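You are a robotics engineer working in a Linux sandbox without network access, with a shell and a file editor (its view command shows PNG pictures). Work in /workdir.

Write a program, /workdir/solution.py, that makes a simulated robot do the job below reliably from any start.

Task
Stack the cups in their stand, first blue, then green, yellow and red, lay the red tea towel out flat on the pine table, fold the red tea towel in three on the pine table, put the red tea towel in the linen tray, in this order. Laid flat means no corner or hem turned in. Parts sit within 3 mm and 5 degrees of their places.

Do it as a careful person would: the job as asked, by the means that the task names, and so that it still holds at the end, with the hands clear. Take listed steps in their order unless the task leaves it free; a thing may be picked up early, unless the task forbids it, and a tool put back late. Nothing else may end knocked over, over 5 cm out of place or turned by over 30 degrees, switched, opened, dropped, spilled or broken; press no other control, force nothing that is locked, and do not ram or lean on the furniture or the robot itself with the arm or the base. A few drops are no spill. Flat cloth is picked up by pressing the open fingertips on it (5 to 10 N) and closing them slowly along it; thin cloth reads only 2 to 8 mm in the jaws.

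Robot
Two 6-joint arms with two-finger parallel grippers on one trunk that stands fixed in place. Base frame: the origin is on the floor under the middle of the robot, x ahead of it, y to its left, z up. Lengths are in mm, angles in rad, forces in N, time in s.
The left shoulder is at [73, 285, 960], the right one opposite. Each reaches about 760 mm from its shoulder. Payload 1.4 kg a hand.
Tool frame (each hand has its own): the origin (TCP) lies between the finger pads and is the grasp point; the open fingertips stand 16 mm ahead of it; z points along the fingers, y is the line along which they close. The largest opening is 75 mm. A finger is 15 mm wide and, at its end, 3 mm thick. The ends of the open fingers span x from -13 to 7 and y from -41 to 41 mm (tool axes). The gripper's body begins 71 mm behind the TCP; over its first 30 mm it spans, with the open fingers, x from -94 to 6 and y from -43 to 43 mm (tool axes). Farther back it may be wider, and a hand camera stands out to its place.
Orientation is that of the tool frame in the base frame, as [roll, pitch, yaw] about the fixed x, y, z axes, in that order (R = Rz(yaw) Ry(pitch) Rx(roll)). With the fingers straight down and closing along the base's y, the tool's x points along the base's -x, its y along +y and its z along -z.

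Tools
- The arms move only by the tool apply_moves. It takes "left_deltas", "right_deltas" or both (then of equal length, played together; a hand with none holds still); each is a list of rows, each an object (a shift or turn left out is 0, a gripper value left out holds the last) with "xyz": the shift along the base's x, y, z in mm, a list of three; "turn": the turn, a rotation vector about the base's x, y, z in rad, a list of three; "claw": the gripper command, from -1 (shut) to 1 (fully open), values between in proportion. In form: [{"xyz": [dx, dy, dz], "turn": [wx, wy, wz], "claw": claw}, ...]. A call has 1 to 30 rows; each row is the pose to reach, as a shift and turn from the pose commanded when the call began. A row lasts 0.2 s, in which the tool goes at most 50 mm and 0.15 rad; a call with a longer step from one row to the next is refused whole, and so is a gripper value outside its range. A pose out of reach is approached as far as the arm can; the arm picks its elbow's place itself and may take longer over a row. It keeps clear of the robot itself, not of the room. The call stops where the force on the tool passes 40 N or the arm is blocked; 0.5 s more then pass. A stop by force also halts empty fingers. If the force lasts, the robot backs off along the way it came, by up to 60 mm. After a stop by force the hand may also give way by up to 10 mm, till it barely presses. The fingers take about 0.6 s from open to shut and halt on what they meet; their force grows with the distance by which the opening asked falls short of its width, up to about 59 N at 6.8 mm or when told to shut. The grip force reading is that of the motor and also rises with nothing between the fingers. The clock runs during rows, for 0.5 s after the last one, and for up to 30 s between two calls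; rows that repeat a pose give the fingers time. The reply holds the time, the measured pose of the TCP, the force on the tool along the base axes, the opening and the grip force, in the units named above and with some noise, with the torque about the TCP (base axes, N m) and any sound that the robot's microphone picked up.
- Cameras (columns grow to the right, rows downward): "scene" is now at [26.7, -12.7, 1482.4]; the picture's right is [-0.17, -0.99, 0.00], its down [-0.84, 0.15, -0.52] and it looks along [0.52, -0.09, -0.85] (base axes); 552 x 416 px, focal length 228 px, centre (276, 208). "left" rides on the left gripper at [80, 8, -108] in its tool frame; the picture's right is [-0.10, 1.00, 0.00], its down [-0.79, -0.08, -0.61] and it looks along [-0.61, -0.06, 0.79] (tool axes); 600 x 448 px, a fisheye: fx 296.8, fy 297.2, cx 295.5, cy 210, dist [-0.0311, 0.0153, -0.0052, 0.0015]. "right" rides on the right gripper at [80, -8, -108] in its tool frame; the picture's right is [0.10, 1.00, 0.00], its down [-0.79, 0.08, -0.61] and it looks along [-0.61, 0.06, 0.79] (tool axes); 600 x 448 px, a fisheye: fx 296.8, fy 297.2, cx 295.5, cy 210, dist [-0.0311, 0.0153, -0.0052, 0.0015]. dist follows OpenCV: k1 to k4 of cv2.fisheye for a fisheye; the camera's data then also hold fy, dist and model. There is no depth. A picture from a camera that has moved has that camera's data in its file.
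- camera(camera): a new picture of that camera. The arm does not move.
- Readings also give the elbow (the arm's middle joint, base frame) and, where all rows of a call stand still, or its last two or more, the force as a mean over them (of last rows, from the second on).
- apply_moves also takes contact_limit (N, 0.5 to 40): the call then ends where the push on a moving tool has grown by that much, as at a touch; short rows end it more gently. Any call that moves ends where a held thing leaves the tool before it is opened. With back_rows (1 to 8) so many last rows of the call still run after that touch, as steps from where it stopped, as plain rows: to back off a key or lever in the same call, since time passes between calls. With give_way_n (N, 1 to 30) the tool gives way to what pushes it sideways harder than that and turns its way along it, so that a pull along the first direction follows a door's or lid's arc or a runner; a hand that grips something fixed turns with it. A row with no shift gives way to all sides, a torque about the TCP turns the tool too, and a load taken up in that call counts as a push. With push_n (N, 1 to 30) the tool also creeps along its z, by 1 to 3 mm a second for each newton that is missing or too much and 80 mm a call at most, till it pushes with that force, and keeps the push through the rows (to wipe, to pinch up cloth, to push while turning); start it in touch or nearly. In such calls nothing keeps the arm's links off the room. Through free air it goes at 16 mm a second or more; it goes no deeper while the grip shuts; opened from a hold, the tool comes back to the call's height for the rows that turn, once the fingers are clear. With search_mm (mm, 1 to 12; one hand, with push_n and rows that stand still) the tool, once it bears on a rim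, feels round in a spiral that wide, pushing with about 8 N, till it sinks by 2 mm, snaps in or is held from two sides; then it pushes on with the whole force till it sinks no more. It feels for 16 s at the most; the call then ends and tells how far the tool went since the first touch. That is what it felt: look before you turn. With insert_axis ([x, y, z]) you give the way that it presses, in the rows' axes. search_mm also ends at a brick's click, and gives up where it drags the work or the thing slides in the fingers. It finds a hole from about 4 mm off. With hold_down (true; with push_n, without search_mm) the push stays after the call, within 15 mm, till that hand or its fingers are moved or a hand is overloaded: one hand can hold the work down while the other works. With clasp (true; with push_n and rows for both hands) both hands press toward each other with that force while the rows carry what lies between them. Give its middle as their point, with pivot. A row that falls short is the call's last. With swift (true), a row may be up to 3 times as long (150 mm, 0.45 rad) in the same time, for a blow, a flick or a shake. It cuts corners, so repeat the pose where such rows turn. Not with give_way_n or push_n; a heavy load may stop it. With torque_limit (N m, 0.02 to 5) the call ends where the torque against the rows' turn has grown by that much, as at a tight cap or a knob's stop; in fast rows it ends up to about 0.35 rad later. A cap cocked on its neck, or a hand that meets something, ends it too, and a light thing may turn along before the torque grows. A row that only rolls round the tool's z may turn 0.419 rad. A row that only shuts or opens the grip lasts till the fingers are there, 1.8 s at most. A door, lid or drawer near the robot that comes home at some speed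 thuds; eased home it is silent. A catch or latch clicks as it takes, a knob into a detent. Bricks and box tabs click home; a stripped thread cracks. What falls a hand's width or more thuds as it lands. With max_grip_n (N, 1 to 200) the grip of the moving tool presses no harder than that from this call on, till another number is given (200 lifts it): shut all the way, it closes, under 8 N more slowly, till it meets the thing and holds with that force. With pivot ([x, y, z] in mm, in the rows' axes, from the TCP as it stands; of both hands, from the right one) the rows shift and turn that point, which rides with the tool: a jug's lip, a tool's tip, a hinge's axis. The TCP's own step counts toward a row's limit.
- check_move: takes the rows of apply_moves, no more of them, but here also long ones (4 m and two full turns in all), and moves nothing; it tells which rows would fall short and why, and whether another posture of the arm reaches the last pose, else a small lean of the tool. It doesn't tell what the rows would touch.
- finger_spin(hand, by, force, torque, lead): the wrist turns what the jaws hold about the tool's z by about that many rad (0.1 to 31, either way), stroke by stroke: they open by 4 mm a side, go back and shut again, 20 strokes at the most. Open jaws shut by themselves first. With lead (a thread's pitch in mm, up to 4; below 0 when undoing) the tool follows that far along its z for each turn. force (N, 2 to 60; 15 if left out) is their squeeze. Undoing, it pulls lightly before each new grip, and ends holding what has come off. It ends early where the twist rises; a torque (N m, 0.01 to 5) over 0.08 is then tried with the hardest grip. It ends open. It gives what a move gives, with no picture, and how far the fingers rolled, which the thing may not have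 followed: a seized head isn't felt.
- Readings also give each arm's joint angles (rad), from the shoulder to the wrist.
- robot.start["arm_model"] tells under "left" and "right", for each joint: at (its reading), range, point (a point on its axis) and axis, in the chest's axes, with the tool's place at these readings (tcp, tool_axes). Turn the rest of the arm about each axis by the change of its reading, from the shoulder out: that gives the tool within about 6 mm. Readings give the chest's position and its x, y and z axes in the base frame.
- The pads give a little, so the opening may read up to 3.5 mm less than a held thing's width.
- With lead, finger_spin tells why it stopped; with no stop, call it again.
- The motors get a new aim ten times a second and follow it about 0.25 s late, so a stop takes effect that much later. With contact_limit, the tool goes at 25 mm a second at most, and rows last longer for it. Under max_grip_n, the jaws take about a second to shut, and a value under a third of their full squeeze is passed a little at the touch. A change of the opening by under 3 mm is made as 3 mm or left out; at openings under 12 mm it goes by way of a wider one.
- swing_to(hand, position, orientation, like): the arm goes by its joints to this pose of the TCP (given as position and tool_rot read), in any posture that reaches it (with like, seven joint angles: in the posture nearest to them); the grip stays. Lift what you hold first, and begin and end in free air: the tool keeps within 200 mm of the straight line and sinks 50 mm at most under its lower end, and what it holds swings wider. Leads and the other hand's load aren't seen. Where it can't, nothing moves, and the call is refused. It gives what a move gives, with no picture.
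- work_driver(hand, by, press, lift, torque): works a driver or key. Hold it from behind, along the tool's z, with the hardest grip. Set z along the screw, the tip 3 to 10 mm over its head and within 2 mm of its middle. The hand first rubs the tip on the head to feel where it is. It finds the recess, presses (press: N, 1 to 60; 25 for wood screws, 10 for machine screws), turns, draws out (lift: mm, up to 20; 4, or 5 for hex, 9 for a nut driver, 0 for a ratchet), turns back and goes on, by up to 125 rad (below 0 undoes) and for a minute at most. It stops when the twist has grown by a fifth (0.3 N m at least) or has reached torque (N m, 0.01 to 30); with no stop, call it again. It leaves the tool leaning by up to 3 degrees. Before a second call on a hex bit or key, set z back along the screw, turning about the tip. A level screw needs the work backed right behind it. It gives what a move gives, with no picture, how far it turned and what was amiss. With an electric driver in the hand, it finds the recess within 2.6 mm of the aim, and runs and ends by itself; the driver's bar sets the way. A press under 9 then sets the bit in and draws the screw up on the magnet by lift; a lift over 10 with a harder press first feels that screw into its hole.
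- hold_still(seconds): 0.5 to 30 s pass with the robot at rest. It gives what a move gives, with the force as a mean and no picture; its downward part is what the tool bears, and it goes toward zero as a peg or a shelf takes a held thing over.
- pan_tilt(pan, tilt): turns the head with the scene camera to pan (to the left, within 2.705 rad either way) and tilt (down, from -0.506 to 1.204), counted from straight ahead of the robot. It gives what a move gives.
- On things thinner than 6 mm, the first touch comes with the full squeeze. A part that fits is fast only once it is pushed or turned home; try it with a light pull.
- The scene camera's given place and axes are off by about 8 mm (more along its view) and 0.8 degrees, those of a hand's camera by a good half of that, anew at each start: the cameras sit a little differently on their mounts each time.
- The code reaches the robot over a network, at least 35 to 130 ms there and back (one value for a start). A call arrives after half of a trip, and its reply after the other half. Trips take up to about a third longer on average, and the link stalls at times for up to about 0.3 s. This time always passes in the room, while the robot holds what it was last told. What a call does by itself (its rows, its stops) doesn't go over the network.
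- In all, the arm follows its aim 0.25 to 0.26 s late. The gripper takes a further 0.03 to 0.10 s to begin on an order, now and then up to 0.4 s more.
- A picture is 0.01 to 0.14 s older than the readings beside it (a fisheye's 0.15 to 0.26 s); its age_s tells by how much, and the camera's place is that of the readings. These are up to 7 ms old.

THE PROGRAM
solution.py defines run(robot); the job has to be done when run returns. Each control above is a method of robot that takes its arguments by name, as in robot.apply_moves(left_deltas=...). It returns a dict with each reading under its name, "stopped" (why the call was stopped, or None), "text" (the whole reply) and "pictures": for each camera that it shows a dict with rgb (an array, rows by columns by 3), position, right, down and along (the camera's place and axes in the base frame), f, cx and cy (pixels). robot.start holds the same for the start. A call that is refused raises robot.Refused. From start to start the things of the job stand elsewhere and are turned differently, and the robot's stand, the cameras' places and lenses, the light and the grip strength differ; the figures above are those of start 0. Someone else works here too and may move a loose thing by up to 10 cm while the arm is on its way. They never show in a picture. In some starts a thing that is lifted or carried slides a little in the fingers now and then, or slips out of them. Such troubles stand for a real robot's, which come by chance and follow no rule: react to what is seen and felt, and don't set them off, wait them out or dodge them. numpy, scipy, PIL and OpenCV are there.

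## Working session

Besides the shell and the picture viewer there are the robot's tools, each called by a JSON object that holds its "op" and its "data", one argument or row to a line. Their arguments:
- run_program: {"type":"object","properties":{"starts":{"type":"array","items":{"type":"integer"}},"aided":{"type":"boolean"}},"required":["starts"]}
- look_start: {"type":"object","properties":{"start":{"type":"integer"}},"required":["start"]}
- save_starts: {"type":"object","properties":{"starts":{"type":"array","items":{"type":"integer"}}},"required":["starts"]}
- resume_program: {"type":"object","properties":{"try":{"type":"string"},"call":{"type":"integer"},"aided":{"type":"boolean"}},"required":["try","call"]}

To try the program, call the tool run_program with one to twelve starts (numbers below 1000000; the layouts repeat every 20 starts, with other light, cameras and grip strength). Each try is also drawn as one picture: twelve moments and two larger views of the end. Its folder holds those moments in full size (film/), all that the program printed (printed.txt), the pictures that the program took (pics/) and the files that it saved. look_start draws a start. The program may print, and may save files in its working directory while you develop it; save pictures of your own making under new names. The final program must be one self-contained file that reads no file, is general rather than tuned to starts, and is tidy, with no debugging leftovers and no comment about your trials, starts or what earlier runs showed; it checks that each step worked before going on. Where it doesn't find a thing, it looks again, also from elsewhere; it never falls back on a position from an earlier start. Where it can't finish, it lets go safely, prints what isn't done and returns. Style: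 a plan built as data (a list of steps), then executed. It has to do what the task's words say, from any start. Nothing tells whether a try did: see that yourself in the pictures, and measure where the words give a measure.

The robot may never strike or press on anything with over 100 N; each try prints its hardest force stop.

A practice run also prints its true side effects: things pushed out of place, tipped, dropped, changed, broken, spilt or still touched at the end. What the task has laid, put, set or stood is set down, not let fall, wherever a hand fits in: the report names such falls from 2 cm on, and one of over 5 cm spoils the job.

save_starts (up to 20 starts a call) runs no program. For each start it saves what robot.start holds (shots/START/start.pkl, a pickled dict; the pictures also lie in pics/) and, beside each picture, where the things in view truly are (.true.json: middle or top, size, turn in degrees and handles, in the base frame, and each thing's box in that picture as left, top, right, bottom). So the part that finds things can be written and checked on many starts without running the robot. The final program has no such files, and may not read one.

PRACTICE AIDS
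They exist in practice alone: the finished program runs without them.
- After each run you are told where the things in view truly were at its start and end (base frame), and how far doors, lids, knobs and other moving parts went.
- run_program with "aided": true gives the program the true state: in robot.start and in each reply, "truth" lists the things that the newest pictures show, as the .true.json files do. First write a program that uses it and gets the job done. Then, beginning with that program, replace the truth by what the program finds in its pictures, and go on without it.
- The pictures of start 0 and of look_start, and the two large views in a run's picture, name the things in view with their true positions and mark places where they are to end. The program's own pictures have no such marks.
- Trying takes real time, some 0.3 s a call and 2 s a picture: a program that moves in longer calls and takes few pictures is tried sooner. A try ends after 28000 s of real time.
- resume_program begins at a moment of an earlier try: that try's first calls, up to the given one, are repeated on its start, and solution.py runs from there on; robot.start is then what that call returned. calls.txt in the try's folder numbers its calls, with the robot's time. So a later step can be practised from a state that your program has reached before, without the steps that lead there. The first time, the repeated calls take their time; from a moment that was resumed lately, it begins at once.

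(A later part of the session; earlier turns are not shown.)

{"op": "run_program", "data": {
  "starts": [0,1,3,4,6,7,8,10]
}}

```text
start 0: the program ran to its end; ended at 335 s after 190 calls; force stops 0; side effects: none; picture: runs/012_start0/film.png
truly, at the start (base frame, mm): wire cup stand middle [656.0, -487.0, 815.0], turned 39.0 degrees; stacking cup middle [338.0, -213.0, 763.0], turned 86.0 degrees; stacking cup middle [354.0, -429.0, 771.0], turned -179.0 degrees; stacking cup middle [563.0, -304.0, 763.0], turned -60.0 degrees; stacking cup middle [480.0, -477.0, 771.0], turned -153.0 degrees; red tea towel middle [451.0, -102.0, 758.0], its own corners [[479.0, -13.0, 745.0], [389.0, -134.0, 741.0], [410.0, -197.0, 757.0], [550.0, -56.0, 742.0]], 22% lying open; pine table top [514.0, -120.0, 740.0], turned -90.0 degrees; linen tray top [480.0, 245.0, 746.0], turned -90.0 degrees; draining board middle [419.0, -491.0, 744.0], turned -99.0 degrees; linen tray middle [480.0, 245.0, 757.0], turned -90.0 degrees
truly, at the end (base frame, mm): wire cup stand middle [665.0, -489.0, 815.0], turned 37.0 degrees; stacking cup middle [658.0, -484.0, 769.0], turned 143.0 degrees; stacking cup middle [660.0, -482.0, 808.0], turned 128.0 degrees; stacking cup middle [659.0, -482.0, 847.0], turned 126.0 degrees; stacking cup middle [659.0, -484.0, 886.0], turned 128.0 degrees; red tea towel middle [451.0, -102.0, 758.0], its own corners [[479.0, -13.0, 745.0], [389.0, -134.0, 741.0], [410.0, -197.0, 757.0], [550.0, -56.0, 742.0]], 22% lying open; pine table top [514.0, -120.0, 740.0], turned -90.0 degrees; linen tray top [480.0, 245.0, 746.0], turned -90.0 degrees; door lever middle [189.0, 672.0, 1021.0], turned to -0.0 degrees (shut 0.0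, open 40.0); draining board middle [419.0, -491.0, 744.0], turned -99.0 degrees; linen tray middle [480.0, 245.0, 757.0], turned -90.0 degrees; door middle [-100.0, 672.0, 999.0], turned to 0.0 degrees (shut 0.0, open 100.0)
truly, parts that move: door lever turns from 0 (shut) to 40 (open) degrees: -0 at the start, -0 to -0 on the way, -0 at the end; door turns from 0 (shut) to 100 (open) degrees: 0 at the start, 0 to 0 on the way, 0 at the end
3 -493.7  785. ] y129 t0.0 m0.00 [ 679.  -502.2  784.5] y129 t0.8 m0.87
139 stack yellow 1 []
141 see yellow [ 613.4 -286.5  739.7] y-168 t2.1 m0.99 [ 618.1 -287.9  739.1] y-168 t0.5 m0.99
143 see yellow [ 618.3 -287.8  739.1] y-168 t0.0 m0.99 [ 615.7 -289.2  740.6] y-168 t0.3 m0.92
147 pinch 4.8 [49.  -2.1 25.2]
150 held [49.4 -1.1 25.4] [ 0.2 -2.5  0. ] 6
150 both  [ 672.5 -492.5  908.4] y129 t2.9 m0.83 [ 672.5 -492.5  908.4] y129 t2.9 m0.83 [ 669.9 -492.4  740. ] y39 t0.0 m0.00 [ 670.5 -494.9  740. ] y129 t0.0 m0.42
150 miss [-0.3 -3.   5.4] 2.9
152 held [49.  -0.7 25.9] [ 0.4 -3.5 -0. ] 6
152 both  [ 668.6 -493.4  899.1] y129 t0.7 m0.83 [ 668.6 -493.4  899.1] y129 t0.7 m0.83 [ 669.9 -494.1  740. ] y39 t0.0 m0.00 [ 672.7 -494.9  740. ] y129 t0.0 m0.47
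152 miss [ 1.4  2.3 -3.9] 0.72
154 held [49.1 -0.8 26.1] [ 0.5 -3.9 -0. ] 6
154 both  [ 673.3 -494.1  905.8] y128 t0.5 m0.83 [ 673.3 -494.1  905.8] y128 t0.5 m0.83 [ 671.3 -493.1  740. ] y39 t0.0 m0.00 [ 672.4 -494.1  740. ] y129 t0.0 m0.45
154 miss [-2.1 -0.7  2.8] 0.53
156 above [-0.5  0.7  0. ]
157 seated [-1.9 -0.2  3.5] [-0.9  0.6  1.7]
158 seated [-2.5 -0.2  3. ] [-3.1  0.3  1.8]
159 seated [-2.5 -0.2  3.1] [-1.2  0.   1.1]
163 see yellow [ 673.2 -494.8  824. ] y129 t0.0 m0.00 [ 679.4 -502.7  823.9] y129 t1.2 m0.88
164 stack red 1 []
166 see red [ 491.6 -479.8  743.7] y-154 t1.7 m1.00 [ 492.7 -475.9  748. ] y-154 t0.8 m0.97
168 see red [ 493.  -475.7  748. ] y-154 t0.0 m0.97 [ 492.1 -478.6  749.3] y-154 t0.1 m0.97
171 pinch 4.8 [45.6 -1.1 28. ]
174 held [47.2 -1.5 27.9] [-0.5 17.3 -0.1] 4
174 both  [ 665.  -484.1  908.4] y130 t16.4 m0.89 [ 665.  -484.1  908.4] y130 t16.4 m0.89 [ 671.4 -492.9  740. ] y39 t0.0 m0.00 [ 671.7 -500.4  740. ] y129 t0.0 m0.21
174 miss [11.  -4.9  5.4] 16.4
176 held [46.3 -0.7 25.5] [ 0.2  5.5 -0.1] 3
176 both  [ 669.  -496.7  903.1] y129 t9.9 m0.97 [ 669.  -496.7  903.1] y129 t9.9 m0.97 [ 668.  -495.7  740. ] y39 t0.0 m0.00 [ 668.1 -493.5  740. ] y129 t0.0 m0.26
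176 miss [-2.8  1.2  0.1] 9.87
178 held [46.5 -0.3 25.6] [ 0.4  5.7 -0.1] 1
178 both  [ 664.5 -493.4  897.9] y129 t1.2 m0.93 [ 664.5 -493.4  897.9] y129 t1.2 m0.93 [ 668.2 -493.7  740. ] y39 t0.0 m0.00 [ 665.3 -493.6  740. ] y129 t0.0 m0.26
178 miss [ 2.5  0.5 -5.1] 1.16
181 above [ 0.1 -0.  -1. ]
182 seated [-3.  -1.8  3.7] [-0.8 -0.9  0.6]
183 seated [-3.3 -2.5  3.4] [ 1.  -0.4  1.4]
184 seated [-3.5 -1.9  3.4] [1.8 0.1 1.6]
188 see red [ 670.2 -496.5  863. ] y129 t0.0 m0.00 [ 671.7 -496.6  865.1] y129 t3.0 m0.77

start 1: the program ran to its end; ended at 250 s after 145 calls; force stops 0; side effects: none; picture: runs/012_start1/film.png
truly, at the start (base frame, mm): wire cup stand middle [584.0, -292.0, 815.0], turned -85.0 degrees; stacking cup middle [560.0, -541.0, 763.0], turned 75.0 degrees; stacking cup middle [360.0, -438.0, 771.0], turned -97.0 degrees; stacking cup middle [348.0, -219.0, 763.0], turned -78.0 degrees; stacking cup middle [417.0, -575.0, 771.0], turned -61.0 degrees; red tea towel middle [453.0, -111.0, 760.0], its own corners [[510.0, -26.0, 741.0], [383.0, -110.0, 742.0], [388.0, -172.0, 771.0], [549.0, -113.0, 743.0]], 19% lying open; pine table top [514.0, -120.0, 740.0], turned -90.0 degrees; linen tray top [480.0, 245.0, 746.0], turned -90.0 degrees; draining board middle [399.0, -489.0, 744.0], turned -97.0 degrees; linen tray middle [480.0, 245.0, 757.0], turned -90.0 degrees
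truly, at the end (base frame, mm): wire cup stand middle [587.0, -291.0, 815.0], turned -87.0 degrees; stacking cup middle [578.0, -291.0, 769.0], turned -178.0 degrees; stacking cup middle [579.0, -292.0, 808.0], turned -178.0 degrees; stacking cup middle [580.0, -291.0, 847.0], turned -178.0 degrees; stacking cup middle [580.0, -291.0, 886.0], turned -177.0 degrees; red tea towel middle [453.0, -111.0, 760.0], its own corners [[510.0, -26.0, 741.0], [383.0, -110.0, 742.0], [388.0, -172.0, 771.0], [549.0, -113.0, 743.0]], 19% lying open; pine table top [514.0, -120.0, 740.0], turned -90.0 degrees; linen tray top [480.0, 245.0, 746.0], turned -90.0 degrees; door lever middle [189.0, 672.0, 1021.0], turned to -0.0 degrees (shut 0.0, open 40.0); draining board middle [399.0, -489.0, 744.0], turned -97.0 degrees; linen tray middle [480.0, 245.0, 757.0], turned -90.0 degrees; door middle [-100.0, 672.0, 999.0], turned to 0.0 degrees (shut 0.0, open 100.0)
truly, parts that move: door lever turns from 0 (shut) to 40 (open) degrees: -0 at the start, -0 to -0 on the way, -0 at the end; door turns from 0 (shut) to 100 (open) degrees: 0 at the start, 0 to 0 on the way, 0 at the end
 -432.6  748.1] y134 t1.9 m0.77
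73 pinch 4.8 [45.6  0.1 28.1]
76 held [47.1  0.  28.3] [-0.3 -1.6 -0. ] 1
76 both  [ 591.9 -293.8  902.8] y-178 t1.2 m0.94 [ 591.9 -293.8  902.8] y-178 t1.2 m0.94 [ 591.2 -292.6  740. ] y2 t0.0 m0.00 [ 591.2 -292.2  740. ] y-178 t0.0 m0.41
76 miss [ 1.5  1.7 -0.2] 1.24
77 above [0.4 0.  0.6]
78 seated [-2.7  1.2  1.5] [-2.2  0.6  2.1]
79 seated [-2.5  0.9  1.7] [-1.6 -0.4  1.6]
80 seated [-2.5  1.   1.6] [-1.5  0.3  1.8]
84 see green [ 595.9 -292.5  785. ] y-178 t0.0 m0.00 [ 596.8 -295.   784.9] y-178 t1.0 m0.50
85 stack yellow 2 []
87 see yellow [ 344.1 -208.9  740.6] y-78 t1.9 m1.00 [ 346.2 -210.1  743. ] y-78 t1.2 m0.89
90 grip 52.6
92 down True 52.6 [-0.6  0.5  4.4]
95 see yellow [305.9 -47.1 740. ] y-109 t0.0 m0.00 [302.7 -42.6 745.5] y-109 t0.6 m0.89
95 stack yellow 2 []
97 see yellow [302.9 -42.8 745.5] y-109 t0.0 m0.89 [305.8 -44.2 743.1] y-109 t1.3 m0.98
99 see yellow [306.1 -43.8 743.1] y-109 t0.0 m0.98 [306.9 -42.8 742.5] y-109 t1.4 m0.90
102 pinch 5.1 [44.2 -0.3 28.9]
105 held [47.9  0.3 29.4] [ 0.  -2.6 -0. ] 1
105 both  [ 596.3 -290.6  898. ] y-178 t1.4 m0.94 [ 596.3 -290.6  898. ] y-178 t1.4 m0.94 [ 593.3 -292.1  740. ] y2 t0.0 m0.00 [ 595.  -291.6  740. ] y-178 t0.0 m0.43
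105 miss [-1.6 -0.9 -5. ] 1.43
106 above [-0.3  0.1  0.7]
107 seated [-2.1 -0.2  2.6] [-1.2 -0.8  1.4]
108 seated [-2.1  0.2  2.8] [-2.6 -0.5  0.1]
109 seated [-2.2  0.2  2.8] [-2.6  0.3  0.8]
113 see yellow [ 596.9 -291.7  824. ] y-178 t0.0 m0.00 [ 601.3 -289.1  825.3] y-178 t4.8 m0.77
114 stack red 2 []
116 see red [ 415.5 -576.2  743.9] y-44 t1.6 m1.00 [ 408.  -566.2  752.5] y-44 t2.9 m0.94
119 grip 53.2
121 down True 53.2 [ 0.1 -0.1  3.7]
124 see red [ 425.3 -547.2  748. ] y171 t0.0 m0.00 [ 424.2 -548.9  754.2] y171 t0.7 m0.85
124 stack red 2 []
126 see red [ 423.9 -549.   754.2] y171 t0.0 m0.85 [ 422.3 -552.7  750.4] y171 t1.9 m1.00
128 see red [ 423.  -552.6  750.4] y171 t0.0 m1.00 [ 426.  -554.5  749.8] y171 t1.3 m0.91
130 pinch 5.1 [44.7  0.8 28.4]
133 held [46.7  0.9 29.5] [ 0.1 -1.  -0. ] 1
133 both  [ 594.6 -289.1  899.8] y-178 t0.2 m0.94 [ 594.6 -289.1  899.8] y-178 t0.2 m0.94 [ 594.7 -291.6  740. ] y2 t0.0 m0.00 [ 593.8 -291.2  740. ] y-178 t0.0 m0.32
133 miss [-0.8 -2.1 -3.2] 0.23
136 above [-0.5 -0.6  1. ]
137 seated [-2.8  0.2  2.3] [-2.7 -0.5  1.1]
138 seated [-2.7 -0.   2.4] [1.1 0.4 1.4]
139 seated [-2.7 -0.1  2.3] [ 0.2 -0.2  1.2]
143 see red [ 596.5 -291.6  863. ] y-178 t0.0 m0.00 [ 601.2 -292.1  864.3] y-178 t2.2 m0.85

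start 3: the program ran to its end; ended at 264 s after 169 calls; force stops 0; side effects: none; picture: runs/012_start3/film.png
truly, at the start (base frame, mm): wire cup stand middle [585.0, -213.0, 815.0], turned 6.0 degrees; stacking cup middle [626.0, -438.0, 763.0], turned 98.0 degrees; stacking cup middle [317.0, -261.0, 771.0], turned 91.0 degrees; stacking cup middle [393.0, -275.0, 771.0], turned 79.0 degrees; stacking cup middle [342.0, -465.0, 766.0], turned -150.0 degrees; red tea towel middle [465.0, 46.0, 759.0], its own corners [[496.0, 134.0, 742.0], [419.0, 9.0, 741.0], [422.0, -50.0, 750.0], [565.0, 83.0, 741.0]], 21% lying open; linen tray top [480.0, 395.0, 746.0], turned -90.0 degrees; draining board middle [385.0, -348.0, 744.0], turned -93.0 degrees
truly, at the end (base frame, mm): wire cup stand middle [589.0, -211.0, 815.0], turned 5.0 degrees; stacking cup middle [580.0, -212.0, 769.0], turned -175.0 degrees; stacking cup middle [579.0, -212.0, 808.0], turned -175.0 degrees; stacking cup middle [579.0, -211.0, 847.0], turned -175.0 degrees; stacking cup middle [579.0, -210.0, 886.0], turned -176.0 degrees; red tea towel middle [465.0, 46.0, 759.0], its own corners [[496.0, 134.0, 742.0], [419.0, 9.0, 741.0], [422.0, -50.0, 750.0], [565.0, 83.0, 741.0]], 21% lying open; pine table top [515.0, 30.0, 740.0], turned -90.0 degrees; linen tray top [480.0, 395.0, 746.0], turned -90.0 degrees; draining board middle [385.0, -348.0, 744.0], turned -93.0 degrees; linen tray middle [480.0, 395.0, 757.0], turned -90.0 degrees; door lever middle [189.0, 822.0, 1021.0], turned to -0.0 degrees (shut 0.0, open 40.0)
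truly, parts that move: door lever turns from 0 (shut) to 40 (open) degrees: -0 at the start, -0 to -0 on the way, -0 at the end
] y-161 t0.8 m0.90
113 pinch 4.9 [44.9  0.4 28.9]
116 held [48.3  1.2 29. ] [ 0.5 -1.5 -0. ] 1
116 both  [ 598.8 -214.3  904.7] y-177 t1.2 m0.97 [ 598.8 -214.3  904.7] y-177 t1.2 m0.97 [ 593.7 -216.3  740. ] y3 t0.0 m0.00 [ 597.8 -214.6  740. ] y-177 t0.0 m0.33
116 miss [-3.8 -0.2  1.7] 1.24
118 held [48.9  1.  29.4] [ 0.7 -1.6 -0. ] 1
118 both  [ 592.3 -215.6  898.8] y-177 t1.0 m0.97 [ 592.3 -215.6  898.8] y-177 t1.0 m0.97 [ 595.  -214.7  740. ] y3 t0.0 m0.00 [ 596.8 -214.8  740. ] y-177 t0.0 m0.37
118 miss [ 2.7  0.5 -4.2] 0.98
120 held [49.5  1.  29.6] [ 0.5 -1.5 -0. ] 1
120 both  [ 597.8 -214.5  904.7] y-177 t0.2 m0.97 [ 597.8 -214.5  904.7] y-177 t0.2 m0.97 [ 595.  -214.9  740. ] y3 t0.0 m0.00 [ 594.7 -215.2  740. ] y-177 t0.0 m0.34
120 miss [-3.1 -0.5  1.7] 0.17
122 above [0.5 0.4 0. ]
123 seated [-2.5 -0.4  2.3] [-0.6  0.2  1.4]
124 seated [-2.7  0.1  2.5] [-1.4 -0.6 -0.2]
125 seated [-2.8 -0.1  2.7] [-2.2  0.5 -0.4]
129 see yellow [ 597.7 -215.   824. ] y-177 t0.0 m0.00 [ 604.  -215.8  824.4] y-177 t4.6 m0.75
130 stack red 2 []
132 see red [ 349.2 -464.7  740.3] y-150 t7.1 m0.98 [ 350.4 -462.5  742.7] y-150 t8.8 m0.72
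135 grip 53.5
137 down True 53.5 [-0.1 -0.1 -1.8]
140 see red [ 402.  -396.3  748. ] y-171 t0.0 m0.00 [ 398.5 -393.   751.3] y-171 t1.2 m0.67
140 stack red 2 []
142 see red [ 399.  -392.9  751.3] y-171 t0.0 m0.67 [ 400.1 -394.6  747.1] y-171 t3.5 m0.97
144 see red [ 401.4 -394.3  747.1] y-171 t0.0 m0.97 [ 405.  -392.5  747.3] y-171 t0.7 m1.00
148 pinch 4.9 [44.8  1.7 29.2]
151 held [47.   1.7 31.2] [ 0.1 -6.4 -0. ] 6
151 both  [ 597.4 -210.4  902.9] y-177 t5.5 m0.77 [ 597.4 -210.4  902.9] y-177 t5.5 m0.77 [ 594.7 -215.2  740. ] y3 t0.0 m0.00 [ 590.1 -215.4  740. ] y-177 t0.0 m0.38
151 miss [-4.  -4.6 -0.1] 5.52
153 held [51.6  1.6 32. ] [-0.1 -5.4  0. ] 1
153 both  [ 594.4 -215.5  897.9] y-177 t1.6 m0.93 [ 594.4 -215.5  897.9] y-177 t1.6 m0.93 [ 593.6 -215.2  740. ] y3 t0.0 m0.00 [ 591.9 -212.3  740. ] y-177 t0.0 m0.38
153 miss [-0.8  3.3 -5.1] 1.64
155 held [54.   1.  31.8] [ 0.1 -4.7 -0. ] 1
155 both  [ 595.  -215.8  901.7] y-177 t0.9 m0.97 [ 595.  -215.8  901.7] y-177 t0.9 m0.97 [ 593.5 -212.2  740. ] y3 t0.0 m0.00 [ 591.1 -211.4  740. ] y-177 t0.0 m0.40
155 miss [-1.3  4.7 -1.3] 0.94
160 above [-2.1  0.   1.7]
161 seated [-4.7  0.7  4.1] [0.2 0.5 2.2]
162 seated [-4.4  0.4  4.1] [ 2.1 -0.6  2.6]
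163 seated [-4.4  0.4  4. ] [ 0.5 -0.9  2.7]
167 see red [ 597.9 -211.4  863. ] y-177 t0.0 m0.00 [ 602.7 -212.3  863.9] y-177 t4.8 m0.85

start 4: the program ran to its end; ended at 407 s after 232 calls; force stops 0; side effects: none; picture: runs/012_start4/film.png
truly, at the start (base frame, mm): wire cup stand middle [653.0, -339.0, 815.0], turned 175.0 degrees; stacking cup middle [337.0, -196.0, 763.0], turned 143.0 degrees; stacking cup middle [446.0, -375.0, 771.0], turned 102.0 degrees; stacking cup middle [488.0, -266.0, 766.0], turned 36.0 degrees; stacking cup middle [353.0, -466.0, 771.0], turned -88.0 degrees; red tea towel middle [476.0, -12.0, 760.0], its own corners [[496.0, 87.0, 741.0], [420.0, -32.0, 741.0], [436.0, -106.0, 757.0], [564.0, 36.0, 741.0]], 20% lying open; pine table top [514.0, -20.0, 740.0], turned -90.0 degrees; linen tray top [480.0, 345.0, 746.0], turned -90.0 degrees; draining board middle [388.0, -377.0, 744.0], turned -91.0 degrees; linen tray middle [480.0, 345.0, 757.0], turned -90.0 degrees
truly, at the end (base frame, mm): wire cup stand middle [662.0, -339.0, 815.0], turned 174.0 degrees; stacking cup middle [652.0, -338.0, 769.0], turned 173.0 degrees; stacking cup middle [650.0, -338.0, 808.0], turned 173.0 degrees; stacking cup middle [649.0, -338.0, 847.0], turned 175.0 degrees; stacking cup middle [651.0, -338.0, 886.0], turned 174.0 degrees; red tea towel middle [476.0, -12.0, 760.0], its own corners [[496.0, 87.0, 741.0], [420.0, -32.0, 741.0], [436.0, -106.0, 757.0], [564.0, 36.0, 741.0]], 20% lying open; pine table top [514.0, -20.0, 740.0], turned -90.0 degrees; linen tray top [480.0, 345.0, 746.0], turned -90.0 degrees; draining board middle [335.0, -397.0, 744.0], turned -74.0 degrees; door lever middle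 [189.0, 772.0, 1021.0], turned to -0.0 degrees (shut 0.0, open 40.0); linen tray middle [480.0, 345.0, 757.0], turned -90.0 degrees
truly, parts that move: door lever turns from 0 (shut) to 40 (open) degrees: -0 at the start, -0 to -0 on the way, -0 at the end
.4 -0.2  0.4]
156 seated [-21.3  -1.7  65.4] [-0.9 -0.4  0.3]
160 see green [ 679.  -340.9  785. ] y174 t0.0 m0.00 [ 677.  -343.1  785.6] y174 t0.8 m0.46
161 stack yellow 1 []
163 see yellow [ 485.4 -226.6  738.3] y-144 t2.3 m1.00 [ 487.9 -227.9  739.7] y-144 t1.4 m0.99
165 see yellow [ 488.4 -227.7  739.7] y-144 t0.0 m0.99 [ 488.1 -228.8  741. ] y-144 t0.7 m1.00
169 pinch 5.1 [45.8 -0.8 28. ]
172 held [47.2 -0.1 29.3] [0.1 0.4 0. ] 1
172 both  [ 659.7 -340.   896.1] y175 t1.0 m0.90 [ 659.7 -340.   896.1] y175 t1.0 m0.90 [ 660.2 -340.3  740. ] y84 t0.0 m0.00 [ 669.  -340.3  740. ] y174 t0.0 m0.41
172 miss [ 1.9  0.6 -6.9] 0.99
176 above [-1.  0.  1.]
177 seated [-2.4 -0.8  2.6] [ 1.6 -1.4  1.4]
178 seated [-2.3  0.1  2.4] [-0.3 -0.7  0.7]
179 seated [-2.1 -0.4  2.6] [0.  0.8 1.3]
183 see yellow [ 664.1 -339.5  824. ] y174 t0.0 m0.00 [ 670.9 -341.6  823.9] y174 t1.7 m0.60
184 stack red 1 []
186 see red [ 352.1 -459.6  746.7] y-88 t1.1 m1.00 [ 338.3 -468.6  746.9] y-88 t2.7 m0.19
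197 found red [ 322.5 -487.8  747. ] y-72 t1.3 m1.00
197 stack red 1 []
199 see red [ 322.5 -487.8  747. ] y-72 t1.3 m1.00 [ 321.8 -482.9  750.7] y-72 t1.3 m0.89
201 grip 53.1
204 down True 52.5 [ 0.3 -0.   3. ]
207 see red [ 384.9 -427.4  748. ] y134 t0.0 m0.00 [ 383.4 -430.8  752.8] y134 t2.9 m0.73
207 stack red 1 []
209 see red [ 384.4 -430.2  752.7] y134 t0.0 m0.73 [ 386.6 -428.7  749.7] y134 t1.5 m0.98
211 see red [ 387.2 -429.   749.7] y134 t0.0 m0.98 [ 387.  -430.5  749.5] y134 t1.0 m0.83
213 pinch 5.1 [44.5  1.1 29.1]
216 held [46.4  0.2 29.6] [ 0.2 -1.4 -0. ] 1
216 both  [ 660.6 -339.1  899.8] y174 t0.4 m0.87 [ 660.6 -339.1  899.8] y174 t0.4 m0.87 [ 661.7 -339.6  740. ] y84 t0.0 m0.00 [ 668.2 -337.4  740. ] y174 t0.0 m0.34
216 miss [ 1.1  2.5 -3.2] 0.44
218 held [46.6  0.2 30. ] [ 0.6 -1.8 -0. ] 1
218 both  [ 657.  -337.1  896. ] y174 t0.8 m0.90 [ 657.  -337.1  896. ] y174 t0.8 m0.90 [ 661.9 -336.8  740. ] y84 t0.0 m0.00 [ 663.9 -338.   740. ] y174 t0.0 m0.38
218 miss [ 4.9 -0.2 -7. ] 0.76
220 held [46.8  0.2 30.2] [ 0.9 -2.2 -0. ] 1
220 both  [ 664.4 -336.7  906. ] y175 t1.0 m0.90 [ 664.4 -336.7  906. ] y175 t1.0 m0.90 [ 661.8 -337.8  740. ] y84 t0.0 m0.00 [ 664.1 -338.1  740. ] y174 t0.0 m0.33
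220 miss [-2.4 -1.5  3. ] 0.97
223 above [-0.4  0.   0.8]
224 seated [-4.6 -0.3  3.5] [-0.2  0.   0.5]
225 seated [-4.4 -0.   3.2] [-1.6  0.8 -0.1]
226 seated [-4.4  0.4  3.2] [-1.1  0.2  0.5]
230 see red [ 666.2 -338.7  863. ] y174 t0.0 m0.00 [ 669.3 -339.7  864.5] y174 t1.6 m0.93

start 6: the program ran to its end; ended at 443 s after 241 calls; force stops 0; side effects: cup red broken; picture: runs/012_start6/film.png
truly, at the start (base frame, mm): wire cup stand middle [649.0, -268.0, 815.0], turned 66.0 degrees; stacking cup middle [502.0, -448.0, 769.0], turned -170.0 degrees; stacking cup middle [476.0, -196.0, 763.0], turned -94.0 degrees; stacking cup middle [365.0, -250.0, 763.0], turned 12.0 degrees; stacking cup middle [327.0, -461.0, 771.0], turned -47.0 degrees; red tea towel middle [455.0, 44.0, 759.0], its own corners [[442.0, 134.0, 741.0], [408.0, -15.0, 741.0], [466.0, -57.0, 771.0], [538.0, 122.0, 741.0]], 23% lying open; pine table top [514.0, -20.0, 740.0], turned -90.0 degrees; linen tray top [480.0, 345.0, 746.0], turned -90.0 degrees; draining board middle [394.0, -392.0, 744.0], turned -84.0 degrees; linen tray middle [480.0, 345.0, 757.0], turned -90.0 degrees
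truly, at the end (base frame, mm): wire cup stand middle [297.0, -377.0, 775.0], turned -5.0 degrees; stacking cup middle [297.0, -336.0, 784.0], turned 173.0 degrees; stacking cup middle [290.0, -377.0, 783.0], turned -179.0 degrees; stacking cup middle [665.0, -188.0, 761.0], turned 155.0 degrees; stacking cup middle [-5655.0, -9144.0, -59975.0], turned -22.0 degrees; red tea towel middle [455.0, 44.0, 759.0], its own corners [[442.0, 134.0, 741.0], [408.0, -15.0, 741.0], [466.0, -57.0, 771.0], [538.0, 122.0, 741.0]], 23% lying open; pine table top [514.0, -20.0, 740.0], turned -90.0 degrees; linen tray top [480.0, 345.0, 746.0], turned -90.0 degrees; draining board middle [393.0, -395.0, 744.0], turned -83.0 degrees; door lever middle [189.0, 772.0, 1021.0], turned to -0.0 degrees (shut 0.0, open 40.0); linen tray middle [480.0, 345.0, 757.0], turned -90.0 degrees
truly, parts that move: door lever turns from 0 (shut) to 40 (open) degrees: -0 at the start, -0 to -0 on the way, -0 at the end
rue 52.6 [3.2 2.1 6.1]
173 see green [ 547.5 -107.5  740. ] y177 t0.0 m0.00 [ 551.4 -106.9  747.7] y177 t1.6 m0.93
173 stack green 1 []
175 see green [ 551.7 -106.4  747.7] y177 t0.0 m0.93 [ 550.1 -104.2  743.5] y177 t0.7 m0.95
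177 see green [ 550.3 -104.4  743.5] y177 t0.0 m0.95 [ 552.9 -105.8  742.7] y177 t1.0 m0.84
179 pinch 5.0 [43.9 -0.9 29.7]
182 held [45.8  0.6 30.8] [ 0.1 -1.1 -0. ] 1
182 both  [ 661.4 -273.2  902.4] y153 t0.9 m0.94 [ 661.4 -273.2  902.4] y153 t0.9 m0.94 [ 658.8 -272.8  740. ] y63 t0.0 m0.00 [ 662. -271.  740.] y153 t0.0 m0.49
182 miss [ 0.3  2.2 -0.6] 0.93
183 above [ 0.2  0.1 -0.6]
184 seated [-0.3  0.7  2.7] [-2.7 -0.1  2.4]
187 see green [ 662.5 -272.1  785. ] y153 t0.0 m0.00 [ 662.1 -272.7  785.9] y153 t0.5 m0.14
188 stack yellow 1 []
190 see yellow [ 356.  -252.8  738.6] y12 t2.2 m0.99 [ 354.9 -254.4  743.5] y12 t2.1 m0.93
192 grip 53.0
194 down True 53.0 [1.1 0.4 2.6]
197 see yellow [ 387.3 -167.   740. ] y-133 t0.0 m0.00 [ 387.1 -167.9  745.3] y-133 t1.0 m0.96
197 stack yellow 1 []
199 see yellow [ 387.5 -168.   745.2] y-133 t0.0 m0.96 [ 390.7 -171.1  740.8] y-133 t1.4 m0.98
201 see yellow [ 391.1 -170.7  740.8] y-133 t0.0 m0.98 [ 392.2 -170.   740.4] y-133 t1.0 m0.97
203 pinch 5.0 [46.  -0.8 27.9]
206 held [46.8  0.4 28.9] [ 0.2 -1.  -0. ] 1
206 both  [ 662.8 -269.3  902.8] y153 t0.9 m0.94 [ 662.8 -269.3  902.8] y153 t0.9 m0.94 [ 662.6 -271.4  740. ] y63 t0.0 m0.00 [ 658.4 -260.4  740. ] y153 t0.0 m0.23
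206 miss [ 0.8  5.9 -0.2] 0.89
208 held [47.1  0.1 29.4] [ 0.5 -1.6 -0. ] 1
208 both  [ 663.4 -265.   896.4] y153 t0.5 m0.93 [ 663.4 -265.   896.4] y153 t0.5 m0.93 [ 666.2 -264.4  740. ] y63 t0.0 m0.00 [ 666.4 -263.1  740. ] y153 t0.0 m0.27
208 miss [ 2.2  3.1 -6.6] 0.45
210 held [46.7  0.6 29.5] [ 0.6 -1.8 -0. ] 1
210 both  [ 668.  -261.8  906.6] y153 t0.5 m0.94 [ 668.  -261.8  906.6] y153 t0.5 m0.94 [ 666.8 -263.3  740. ] y63 t0.0 m0.00 [ 665.6 -263.8  740. ] y153 t0.0 m0.21
210 miss [-0.4 -2.9  3.6] 0.52
215 above [-6.8 -4.7 10.7]
216 seated [-11.8  -6.1  20.1] [-2.2 -0.5  8.6]
217 seated [-11.9  -6.2  19.9] [-0.7 -0.8  9.1]
218 seated [-12.   -6.3  19.9] [-1.3 -1.  10.1]
222 see yellow [ 679.8 -264.1  824. ] y153 t0.0 m0.00 [ 679.1 -264.   822.4] y153 t0.2 m0.06
223 stack red 1 []
225 see red [ 319.  -456.4  747.5] y-48 t1.1 m0.99 [ 315.3 -459.1  747.9] y-48 t2.0 m0.59
228 grip 0.2
228 down False 0.2 [-84.4  35.  -20.9]
241 found red [491.4  49.4 742.3] y124 t6.2 m0.78
241 stack red 1 []
FAIL no way to take the red cup

start 7: the program ran to its end; ended at 285 s after 157 calls; force stops 0; side effects: none; picture: runs/012_start7/film.png
truly, at the start (base frame, mm): wire cup stand middle [619.0, -316.0, 815.0], turned -160.0 degrees; stacking cup middle [458.0, -422.0, 766.0], turned -70.0 degrees; stacking cup middle [285.0, -241.0, 771.0], turned -52.0 degrees; stacking cup middle [344.0, -433.0, 769.0], turned 43.0 degrees; stacking cup middle [559.0, -122.0, 763.0], turned 108.0 degrees; red tea towel middle [441.0, -3.0, 759.0], its own corners [[476.0, 97.0, 741.0], [379.0, -28.0, 742.0], [389.0, -88.0, 752.0], [526.0, 7.0, 742.0]], 18% lying open; pine table top [465.0, 30.0, 740.0], turned -90.0 degrees; linen tray top [430.0, 395.0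, 746.0], turned -90.0 degrees; draining board middle [345.0, -325.0, 744.0], turned -90.0 degrees; linen tray middle [430.0, 395.0, 757.0], turned -90.0 degrees
truly, at the end (base frame, mm): wire cup stand middle [620.0, -316.0, 815.0], turned -159.0 degrees; stacking cup middle [612.0, -320.0, 769.0], turned -159.0 degrees; stacking cup middle [613.0, -319.0, 808.0], turned -159.0 degrees; stacking cup middle [614.0, -318.0, 847.0], turned -160.0 degrees; stacking cup middle [614.0, -318.0, 886.0], turned -159.0 degrees; red tea towel middle [441.0, -3.0, 759.0], its own corners [[476.0, 97.0, 741.0], [379.0, -28.0, 742.0], [389.0, -88.0, 752.0], [526.0, 7.0, 742.0]], 18% lying open; pine table top [465.0, 30.0, 740.0], turned -90.0 degrees; linen tray top [430.0, 395.0, 746.0], turned -90.0 degrees; draining board middle [345.0, -325.0, 744.0], turned -90.0 degrees; linen tray middle [430.0, 395.0, 757.0], turned -90.0 degrees; door lever middle [139.0, 822.0, 1021.0], turned to -0.0 degrees (shut 0.0, open 40.0)
truly, parts that move: door lever turns from 0 (shut) to 40 (open) degrees: -0 at the start, -0 to -0 on the way, -0 at the end
.7  784.6] y-160 t1.0 m0.87
85 stack yellow 2 []
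87 see yellow [ 334.7 -441.7  743.5] y40 t7.4 m0.99 [ 329.  -435.3  751.1] y40 t13.6 m0.95
89 grip 53.3
92 down True 53.3 [-1.1 -0.2  4.3]
95 see yellow [ 392.7 -277.7  748. ] y-151 t0.0 m0.00 [ 391.4 -278.9  752.5] y-151 t2.5 m0.84
95 stack yellow 2 []
97 see yellow [ 392.1 -278.1  752.5] y-151 t0.0 m0.84 [ 389.3 -276.4  754.7] y-151 t2.7 m0.81
100 grip 53.3
102 down True 53.3 [ 0.1 -0.2  5.9]
105 see yellow [ 392.7 -277.7  748. ] y-151 t0.0 m0.00 [ 392.3 -276.   753.3] y-151 t2.7 m0.86
105 stack yellow 2 []
107 see yellow [ 393.3 -276.4  753.3] y-151 t0.0 m0.86 [ 395.2 -277.9  750.8] y-151 t1.9 m0.97
109 see yellow [ 395.9 -277.7  750.8] y-151 t0.0 m0.97 [ 397.2 -277.8  750.4] y-151 t0.8 m0.92
111 pinch 4.8 [44.3 -0.3 27.4]
114 held [45.8 -0.1 28. ] [ 0.1 -1.3  0. ] 1
114 both  [ 623.1 -318.   899. ] y-160 t0.9 m0.90 [ 623.1 -318.   899. ] y-160 t0.9 m0.90 [ 622.8 -319.5  740. ] y20 t0.0 m0.00 [ 619.2 -319.2  740. ] y-160 t0.0 m0.36
114 miss [-0.7  0.2 -4. ] 0.9
115 above [0.1 0.5 1. ]
116 seated [-2.8  1.   2.4] [-0.9 -1.4  2. ]
117 seated [-2.6  1.3  2.3] [-0.4 -0.6  1.9]
118 seated [-2.6  1.3  2.3] [0.7 0.  2. ]
122 see yellow [ 625.3 -318.4  824. ] y-160 t0.0 m0.00 [ 630.8 -314.8  824.8] y-160 t4.2 m0.69
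123 stack red 2 []
125 see red [ 561.5 -133.   740.5] y106 t1.8 m1.00 [ 557.3 -132.5  743.7] y106 t2.0 m0.92
128 grip 52.9
130 down True 52.9 [1.4 0.4 3.8]
133 see red [ 553.5 -138.6  740. ] y-162 t0.0 m0.00 [ 554.4 -138.5  744.4] y-162 t1.9 m0.93
133 stack red 2 []
135 see red [ 555.  -138.1  744.4] y-162 t0.0 m0.93 [ 557.8 -136.4  742.2] y-162 t1.4 m1.00
137 see red [ 558.3 -136.3  742.2] y-162 t0.0 m1.00 [ 559.2 -135.6  741.9] y-162 t1.1 m0.87
139 pinch 4.8 [44.8  0.2 30.3]
142 held [45.6 -0.  31.3] [-0.1 -1.1  0. ] 1
142 both  [ 620.5 -320.2  898.2] y-161 t0.4 m0.94 [ 620.5 -320.2  898.2] y-161 t0.4 m0.94 [ 622.3 -318.1  740. ] y20 t0.0 m0.00 [ 620.  -318.9  740. ] y-160 t0.0 m0.35
142 miss [ 2.5  1.4 -4.8] 0.41
144 held [45.9 -0.2 31.5] [-0.  -1.7 -0. ] 1
144 both  [ 622.7 -317.2  901.5] y-160 t0.5 m0.94 [ 622.7 -317.2  901.5] y-160 t0.5 m0.94 [ 622.3 -318.1  740. ] y20 t0.0 m0.00 [ 622.  -317.9  740. ] y-160 t0.0 m0.33
144 miss [-0.7 -0.4 -1.5] 0.46
148 above [ 0.3 -0.8 -0.7]
149 seated [-3.1  0.4  2.3] [0.  0.  1.1]
150 seated [-3.7  1.2  2.2] [ 0.5 -1.   1.8]
151 seated [-3.4  1.2  2. ] [-1.6 -0.4  0.1]
155 see red [ 625.8 -317.5  863. ] y-160 t0.0 m0.00 [ 628.8 -318.3  864. ] y-160 t1.6 m0.94

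start 8: the program ran to its end; ended at 339 s after 190 calls; force stops 0; side effects: none; picture: runs/012_start8/film.png
truly, at the start (base frame, mm): wire cup stand middle [548.0, -327.0, 815.0], turned 0.0 degrees; stacking cup middle [508.0, -497.0, 771.0], turned 162.0 degrees; stacking cup middle [362.0, -233.0, 763.0], turned 93.0 degrees; stacking cup middle [406.0, -426.0, 771.0], turned 160.0 degrees; stacking cup middle [392.0, -532.0, 771.0], turned 76.0 degrees; red tea towel middle [476.0, -110.0, 760.0], its own corners [[513.0, -18.0, 741.0], [416.0, -124.0, 741.0], [418.0, -183.0, 761.0], [569.0, -102.0, 742.0]], 19% lying open; pine table top [514.0, -120.0, 740.0], turned -90.0 degrees; linen tray top [480.0, 245.0, 746.0], turned -90.0 degrees; draining board middle [467.0, -494.0, 744.0], turned -100.0 degrees; linen tray middle [480.0, 245.0, 757.0], turned -90.0 degrees
truly, at the end (base frame, mm): wire cup stand middle [482.0, -321.0, 815.0], turned -18.0 degrees; stacking cup middle [472.0, -316.0, 769.0], turned 159.0 degrees; stacking cup middle [471.0, -316.0, 808.0], turned 159.0 degrees; stacking cup middle [471.0, -315.0, 847.0], turned 155.0 degrees; stacking cup middle [560.0, -332.0, 763.0], turned -154.0 degrees; red tea towel middle [476.0, -110.0, 760.0], its own corners [[513.0, -18.0, 741.0], [416.0, -124.0, 741.0], [418.0, -183.0, 761.0], [569.0, -102.0, 742.0]], 19% lying open; pine table top [514.0, -120.0, 740.0], turned -90.0 degrees; linen tray top [480.0, 245.0, 746.0], turned -90.0 degrees; door lever middle [189.0, 672.0, 1021.0], turned to -0.0 degrees (shut 0.0, open 40.0); draining board middle [467.0, -494.0, 744.0], turned -100.0 degrees; linen tray middle [480.0, 245.0, 757.0], turned -90.0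 degrees; door middle [-100.0, 672.0, 999.0], turned to 0.0 degrees (shut 0.0, open 100.0)
truly, parts that move: door lever turns from 0 (shut) to 40 (open) degrees: -0 at the start, -0 to -0 on the way, -0 at the end; door turns from 0 (shut) to 100 (open) degrees: 0 at the start, 0 to 0 on the way, 0 at the end
 t0.3 m0.94 [ 551.  -328.9  898.2] y178 t0.3 m0.94 [ 553.3 -329.3  740. ] y-2 t0.0 m0.00 [ 551.8 -329.4  740. ] y178 t0.0 m0.45
131 miss [ 5.2 -0.5 -4.8] 0.34
133 held [46.7 -0.5 30.8] [ 0.2 -1.8 -0. ] 1
133 both  [ 552.4 -330.1  896.1] y178 t0.4 m0.94 [ 552.4 -330.1  896.1] y178 t0.4 m0.94 [ 556.1 -329.6  740. ] y-2 t0.0 m0.00 [ 553.7 -329.2  740. ] y178 t0.0 m0.44
133 miss [ 3.7  0.9 -6.9] 0.42
135 held [47.9 -0.5 31.3] [-0.  -2.4  0. ] 1
135 both  [ 559.4 -331.1  905.2] y178 t1.2 m0.97 [ 559.4 -331.1  905.2] y178 t1.2 m0.97 [ 556.1 -329.3  740. ] y-2 t0.0 m0.00 [ 554.1 -328.5  740. ] y178 t0.0 m0.40
135 miss [-3.3  2.4  2.2] 1.19
138 above [-0.9  0.7  0.4]
139 seated [-1.4 -0.1  0.5] [-0.9 -0.5  1.9]
140 seated [-1.8  0.   0.4] [-1.7  0.9  0.9]
141 seated [-1.8  0.   0.4] [-2.6  0.4  1. ]
145 see green [ 558.1 -328.6  785. ] y178 t0.0 m0.00 [ 567.1 -328.8  783. ] y178 t0.7 m0.89
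146 stack yellow 2 []
148 see yellow [ 417.9 -435.1  742.3] y160 t1.0 m0.99 [ 419.2 -432.6  747. ] y160 t0.9 m0.99
150 see yellow [ 419.5 -432.6  747. ] y160 t0.0 m0.99 [ 417.9 -433.8  746.8] y160 t1.1 m0.90
153 pinch 5.0 [43.6  0.8 30.2]
156 held [46.5 -0.6 32.1] [ 0.1 -1.1  0. ] 1
156 both  [ 556.  -327.9  897.1] y179 t0.4 m0.94 [ 556.  -327.9  897.1] y179 t0.4 m0.94 [ 556.1 -328.6  740. ] y-2 t0.0 m0.00 [ 552.  -328.9  740. ] y178 t0.0 m0.39
156 miss [ 0.1 -1.  -5.9] 0.41
158 above [ 0.1  0.2 -1.3]
159 seated [-1.9 -0.1  0.9] [-1.4  0.5  2.3]
160 seated [-1.7 -0.   0.6] [-0.9  0.4  2.4]
161 seated [-1.8  0.1  0.9] [-4.7 -0.1  0.5]
165 see yellow [ 557.9 -328.9  824. ] y178 t0.0 m0.00 [ 557.9 -330.2  824.4] y178 t0.7 m0.12
166 stack red 2 []
168 see red [ 388.9 -548.9  745.3] y76 t0.8 m0.99 [ 385.5 -544.9  748.7] y76 t1.3 m1.00
170 see red [ 385.9 -545.2  748.6] y76 t0.0 m1.00 [ 387.1 -543.7  749.9] y76 t1.1 m0.97
174 pinch 4.8 [44.9 -4.2 31.7]
178 held [46.6  0.  34.7] [0.  0.4 0. ] 1
178 both  [ 551.3 -328.5  891.1] y178 t2.1 m0.94 [ 551.3 -328.5  891.1] y178 t2.1 m0.94 [ 556.1 -329.   740. ] y-2 t0.0 m0.00 [ 562.4 -337.3  740. ] y178 t0.0 m0.21
178 miss [  6.2  -8.5 -11.9] 2.07
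180 held [47.2  0.2 35.5] [-0.  -0.8 -0. ] 1
180 both  [ 557.8 -338.5  906.3] y178 t1.6 m0.94 [ 557.8 -338.5  906.3] y178 t1.6 m0.94 [ 557.2 -337.2  740. ] y-2 t0.0 m0.00 [ 556.  -337.2  740. ] y178 t0.0 m0.21
180 miss [-1.9  1.3  3.3] 1.55
184 above [ 1.4  0.9 -1.9]
185 seated [-0.5  0.5 -2. ] [-0.8 -0.4  0.4]
188 see red [ 556.5 -337.7  863. ] y178 t0.0 m0.00 [ 556.5 -337.7  863. ] y178 t0.0 m0.00

start 10: the program ran to its end; ended at 295 s after 166 calls; force stops 0; side effects: none; picture: runs/012_start10/film.png
truly, at the start (base frame, mm): wire cup stand middle [608.0, -219.0, 815.0], turned -148.0 degrees; stacking cup middle [590.0, -329.0, 763.0], turned -1.0 degrees; stacking cup middle [262.0, -282.0, 771.0], turned -129.0 degrees; stacking cup middle [493.0, -161.0, 763.0], turned 162.0 degrees; stacking cup middle [258.0, -383.0, 771.0], turned -170.0 degrees; red tea towel middle [467.0, 40.0, 758.0], its own corners [[482.0, 140.0, 741.0], [410.0, 10.0, 741.0], [428.0, -46.0, 759.0], [552.0, 83.0, 742.0]], 18% lying open; pine table top [465.0, 30.0, 740.0], turned -90.0 degrees; linen tray top [430.0, 395.0, 746.0], turned -90.0 degrees; draining board middle [336.0, -333.0, 744.0], turned -88.0 degrees; linen tray middle [430.0, 395.0, 757.0], turned -90.0 degrees
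truly, at the end (base frame, mm): wire cup stand middle [609.0, -218.0, 815.0], turned -149.0 degrees; stacking cup middle [601.0, -223.0, 769.0], turned -150.0 degrees; stacking cup middle [603.0, -223.0, 808.0], turned -150.0 degrees; stacking cup middle [603.0, -222.0, 847.0], turned -150.0 degrees; stacking cup middle [603.0, -222.0, 886.0], turned -150.0 degrees; red tea towel middle [467.0, 40.0, 758.0], its own corners [[482.0, 140.0, 741.0], [410.0, 10.0, 741.0], [428.0, -46.0, 759.0], [552.0, 83.0, 742.0]], 18% lying open; pine table top [465.0, 30.0, 740.0], turned -90.0 degrees; linen tray top [430.0, 395.0, 746.0], turned -90.0 degrees; draining board middle [336.0, -333.0, 744.0], turned -88.0 degrees; linen tray middle [430.0, 395.0, 757.0], turned -90.0 degrees; door lever middle [139.0, 822.0, 1021.0], turned to -0.0 degrees (shut 0.0, open 40.0)
truly, parts that move: door lever turns from 0 (shut) to 40 (open) degrees: -0 at the start, -0 to -0 on the way, -0 at the end
0.0 m0.00 [ 623.2 -212.4  784.8] y-150 t2.3 m0.88
110 stack yellow 2 []
112 see yellow [ 502.2 -162.1  738.4] y164 t3.9 m0.99 [ 506.5 -163.   740.1] y164 t3.0 m0.97
114 see yellow [ 507.7 -163.3  740.1] y164 t0.0 m0.97 [ 504.9 -162.1  742.3] y164 t0.1 m0.77
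116 pinch 5.0 [44.9  0.5 28.9]
119 held [46.  -0.4 29.1] [ 0.3 -1.5  0. ] 1
119 both  [ 612.4 -220.5  900.8] y-151 t0.8 m0.90 [ 612.4 -220.5  900.8] y-151 t0.8 m0.90 [ 612.9 -217.4  740. ] y30 t0.0 m0.00 [ 612.6 -217.3  740. ] y-150 t0.0 m0.33
119 miss [ 2.   2.7 -2.2] 0.8
121 held [46.  -0.5 29.6] [ 0.2 -1.6  0. ] 1
121 both  [ 609.1 -217.6  897.3] y-150 t0.9 m0.90 [ 609.1 -217.6  897.3] y-150 t0.9 m0.90 [ 612.8 -217.2  740. ] y30 t0.0 m0.00 [ 612.1 -216.2  740. ] y-150 t0.0 m0.33
121 miss [ 3.4 -0.2 -5.7] 0.92
123 held [46.  -0.4 29.8] [ 0.2 -2.2  0. ] 1
123 both  [ 613.6 -215.1  903. ] y-150 t1.0 m0.90 [ 613.6 -215.1  903. ] y-150 t1.0 m0.90 [ 612.2 -216.1  740. ] y30 t0.0 m0.00 [ 612.3 -218.1  740. ] y-150 t0.0 m0.32
123 miss [-1.7 -2.   0. ] 0.99
127 above [ 0.  -0.2 -0.7]
128 seated [-2.4  1.2  3.4] [-1.4  0.2  2. ]
129 seated [-2.7  0.9  3.2] [-1.  -0.7  1.7]
130 seated [-2.7  0.9  3.2] [-1.7  0.1  1.7]
134 see yellow [ 615.8 -217.1  824. ] y-150 t0.0 m0.00 [ 622.4 -213.5  824.4] y-150 t2.3 m0.82
135 stack red 2 []
137 see red [ 265.9 -381.8  747.5] y-170 t2.1 m0.91 [ 262.8 -381.3  756.3] y-170 t3.3 m0.82
139 grip 52.6
141 down True 52.6 [ 2.  -0.   4.9]
144 see red [ 493.  -398.3  740. ] y167 t0.0 m0.00 [ 493.3 -399.   745.9] y167 t3.1 m0.88
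144 stack red 2 []
146 see red [ 494.5 -399.3  745.8] y167 t0.0 m0.88 [ 499.7 -400.7  743. ] y167 t2.5 m0.99
148 see red [ 500.7 -400.6  743. ] y167 t0.0 m0.99 [ 508.1 -403.9  743.8] y167 t1.0 m0.97
150 pinch 5.0 [43.9  0.4 30.1]
153 held [46.9  0.1 31.8] [ 0.1 -0.5  0. ] 1
153 both  [ 612.4 -214.9  898.9] y-150 t0.3 m0.94 [ 612.4 -214.9  898.9] y-150 t0.3 m0.94 [ 613.  -217.7  740. ] y30 t0.0 m0.00 [ 621.1 -215.   740. ] y-150 t0.0 m0.33
153 miss [ 0.6 -4.4 -4.1] 0.28
155 held [47.5  0.3 32.5] [ 0.2 -0.9  0. ] 1
155 both  [ 613.4 -219.3  897.8] y-151 t0.4 m0.94 [ 613.4 -219.3  897.8] y-151 t0.4 m0.94 [ 615.1 -218.4  740. ] y30 t0.0 m0.00 [ 616.  -217.4  740. ] y-150 t0.0 m0.28
155 miss [ 1.8  0.4 -5.2] 0.38
157 above [ 0.2  1.  -0.6]
158 seated [-1.8 -0.4  2.7] [-2.   0.5  1.1]
159 seated [-2.1 -0.2  2.5] [-1.3 -0.3  1.2]
160 seated [-2.2 -0.2  2.5] [-2.  -0.9  1.7]
164 see red [ 616.7 -216.8  863. ] y-150 t0.0 m0.00 [ 619.6 -214.3  864.3] y-150 t2.8 m0.93
```

```bash
cd /workdir; f(){ awk -v a=$2 -v b=$3 '{n=$1; if(n=="[stopped]") n=$2; if(n+0>=a && n+0<=b) print}' runs/012_start$1/printed.txt | sed -E 's/ both .*m[0-9.]+ (\[[^]]*\] y-?[0-9]+) t[0-9.]+ m([0-9.]+)$/ stand \1 m\2/; s/(see [a-z]+) .*m[0-9.]+ (\[.*)$/\1 \2/' | cut -c1-130; }; echo S6; f 6 26 26 | grep stand; f 6 100 172 | grep -v -e grip -e down| tail -24; echo S4; f 4 140 156; echo S0; f 0 60 105 | grep -e held -e miss -e seated -e above -e stand; grep -h stopped runs/012*/printed.txt | cut -c1-200
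```

```text
S6
26 stand [ 654.5 -269.8  738.2] y66 t0.0 m0.94 80.0 28208
100 stack green 1 []
102 see green [ 546.5 -102.3  743.7] y177 t0.8 m0.97
104 see green [ 549.2 -102.   742.5] y177 t0.7 m0.73
107 pinch 0.0 [44.   0.6 29.7]
120 found green [ 549.1 -103.9  739.9] y36 t2.0 m1.00
120 found red [ 319.1 -456.   747.5] y-48 t1.4 m0.99
120 found yellow [ 355.7 -252.7  739.3] y12 t2.3 m1.00
120 stack green 1 []
122 see green [ 549.2 -104.3  746.6] y36 t1.8 m0.89
130 see green [ 553.1 -105.9  744.8] y177 t2.8 m0.68
130 stack green 1 []
132 see green [ 552.  -102.6  743.4] y177 t0.9 m0.96
134 see green [ 555.5 -103.8  742.8] y177 t0.6 m0.70
137 pinch 0.0 [45.6  0.  27.3]
150 found green [ 552.5 -102.6  740. ] y128 t1.9 m1.00
150 found red [ 319.5 -455.9  747.5] y-48 t1.1 m0.99
150 found yellow [ 356.  -252.1  739.1] y12 t2.0 m0.99
150 stack green 1 []
152 see green [ 566.5 -100.4  743.8] y128 t2.3 m0.53
163 found green [ 553.3 -104.1  740.2] y128 t1.9 m0.98
163 found red [ 319.  -456.4  747.5] y-48 t1.1 m0.99
163 found yellow [ 356.  -252.8  738.6] y12 t2.2 m0.99
163 stack green 1 []
165 see green [ 553.9 -103.3  747. ] y128 t1.8 m0.91
S4
141 pinch 5.1 [44.4  0.3 29.4]
144 held [47.8 -0.3 31.1] [-1.1 24.  -0.2] 4
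144 stand [ 655.6 -341.9  740. ] y174 m0.34
144 miss [ 18.   -2.4 -20. ] 24.35
146 held [49.4 -0.5 30.7] [-1.2 23.8 -0.2] 1
146 stand [ 657.9 -340.1  740. ] y174 m0.37
146 miss [-0.   3.4 -5.2] 0.76
148 held [50.6 -0.1 30.5] [-1.3 24.  -0.2] 1
148 stand [ 657.6 -340.   740. ] y174 m0.35
148 miss [-1.   1.7 -3.5] 0.55
152 above [-17.3  -1.1  47.9]
153 seated [-20.3  -1.4  60.2] [-6.1  1.  10.8]
  [stopped] 154 stopped in row 2 (right hand): the arm was blocked; the commanded pose is now the measured one
155 seated [-21.1  -1.3  65.9] [ 0.4 -0.2  0.4]
156 seated [-21.3  -1.7  65.4] [-0.9 -0.4  0.3]
S0
87 held [47.3  0.1 29.7] [ 0.3 -1.1 -0. ] 1
87 stand [ 662.5 -491.8  740. ] y129 m0.56
87 miss [ 3.2  1.1 -3.9] 0.5
89 held [48.1  0.2 29.6] [ 0.7 -2.2 -0. ] 1
89 stand [ 664.8 -493.   740. ] y129 m0.57
89 miss [ 3.1  2.4 -7.6] 0.37
91 held [48.1 -0.1 30.6] [ 0.7 -2.  -0. ] 1
91 stand [ 664.8 -494.8  740. ] y129 m0.51
91 miss [ 0.8 -1.9  0.7] 0.26
95 above [ 0.1  0.5 -1.8]
96 seated [-1.9 -0.4  4.9] [-3.7  1.8  1.3]
97 seated [-1.9 -0.7  4.7] [-4.6  1.3  2.5]
98 seated [-1.9 -0.7  4.7] [-4.7  1.2  2.5]
  [stopped] 55 stopped in row 18 (right hand): the arm was blocked; the commanded pose is now the measured one
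  [stopped] 154 stopped in row 2 (right hand): the arm was blocked; the commanded pose is now the measured one
```

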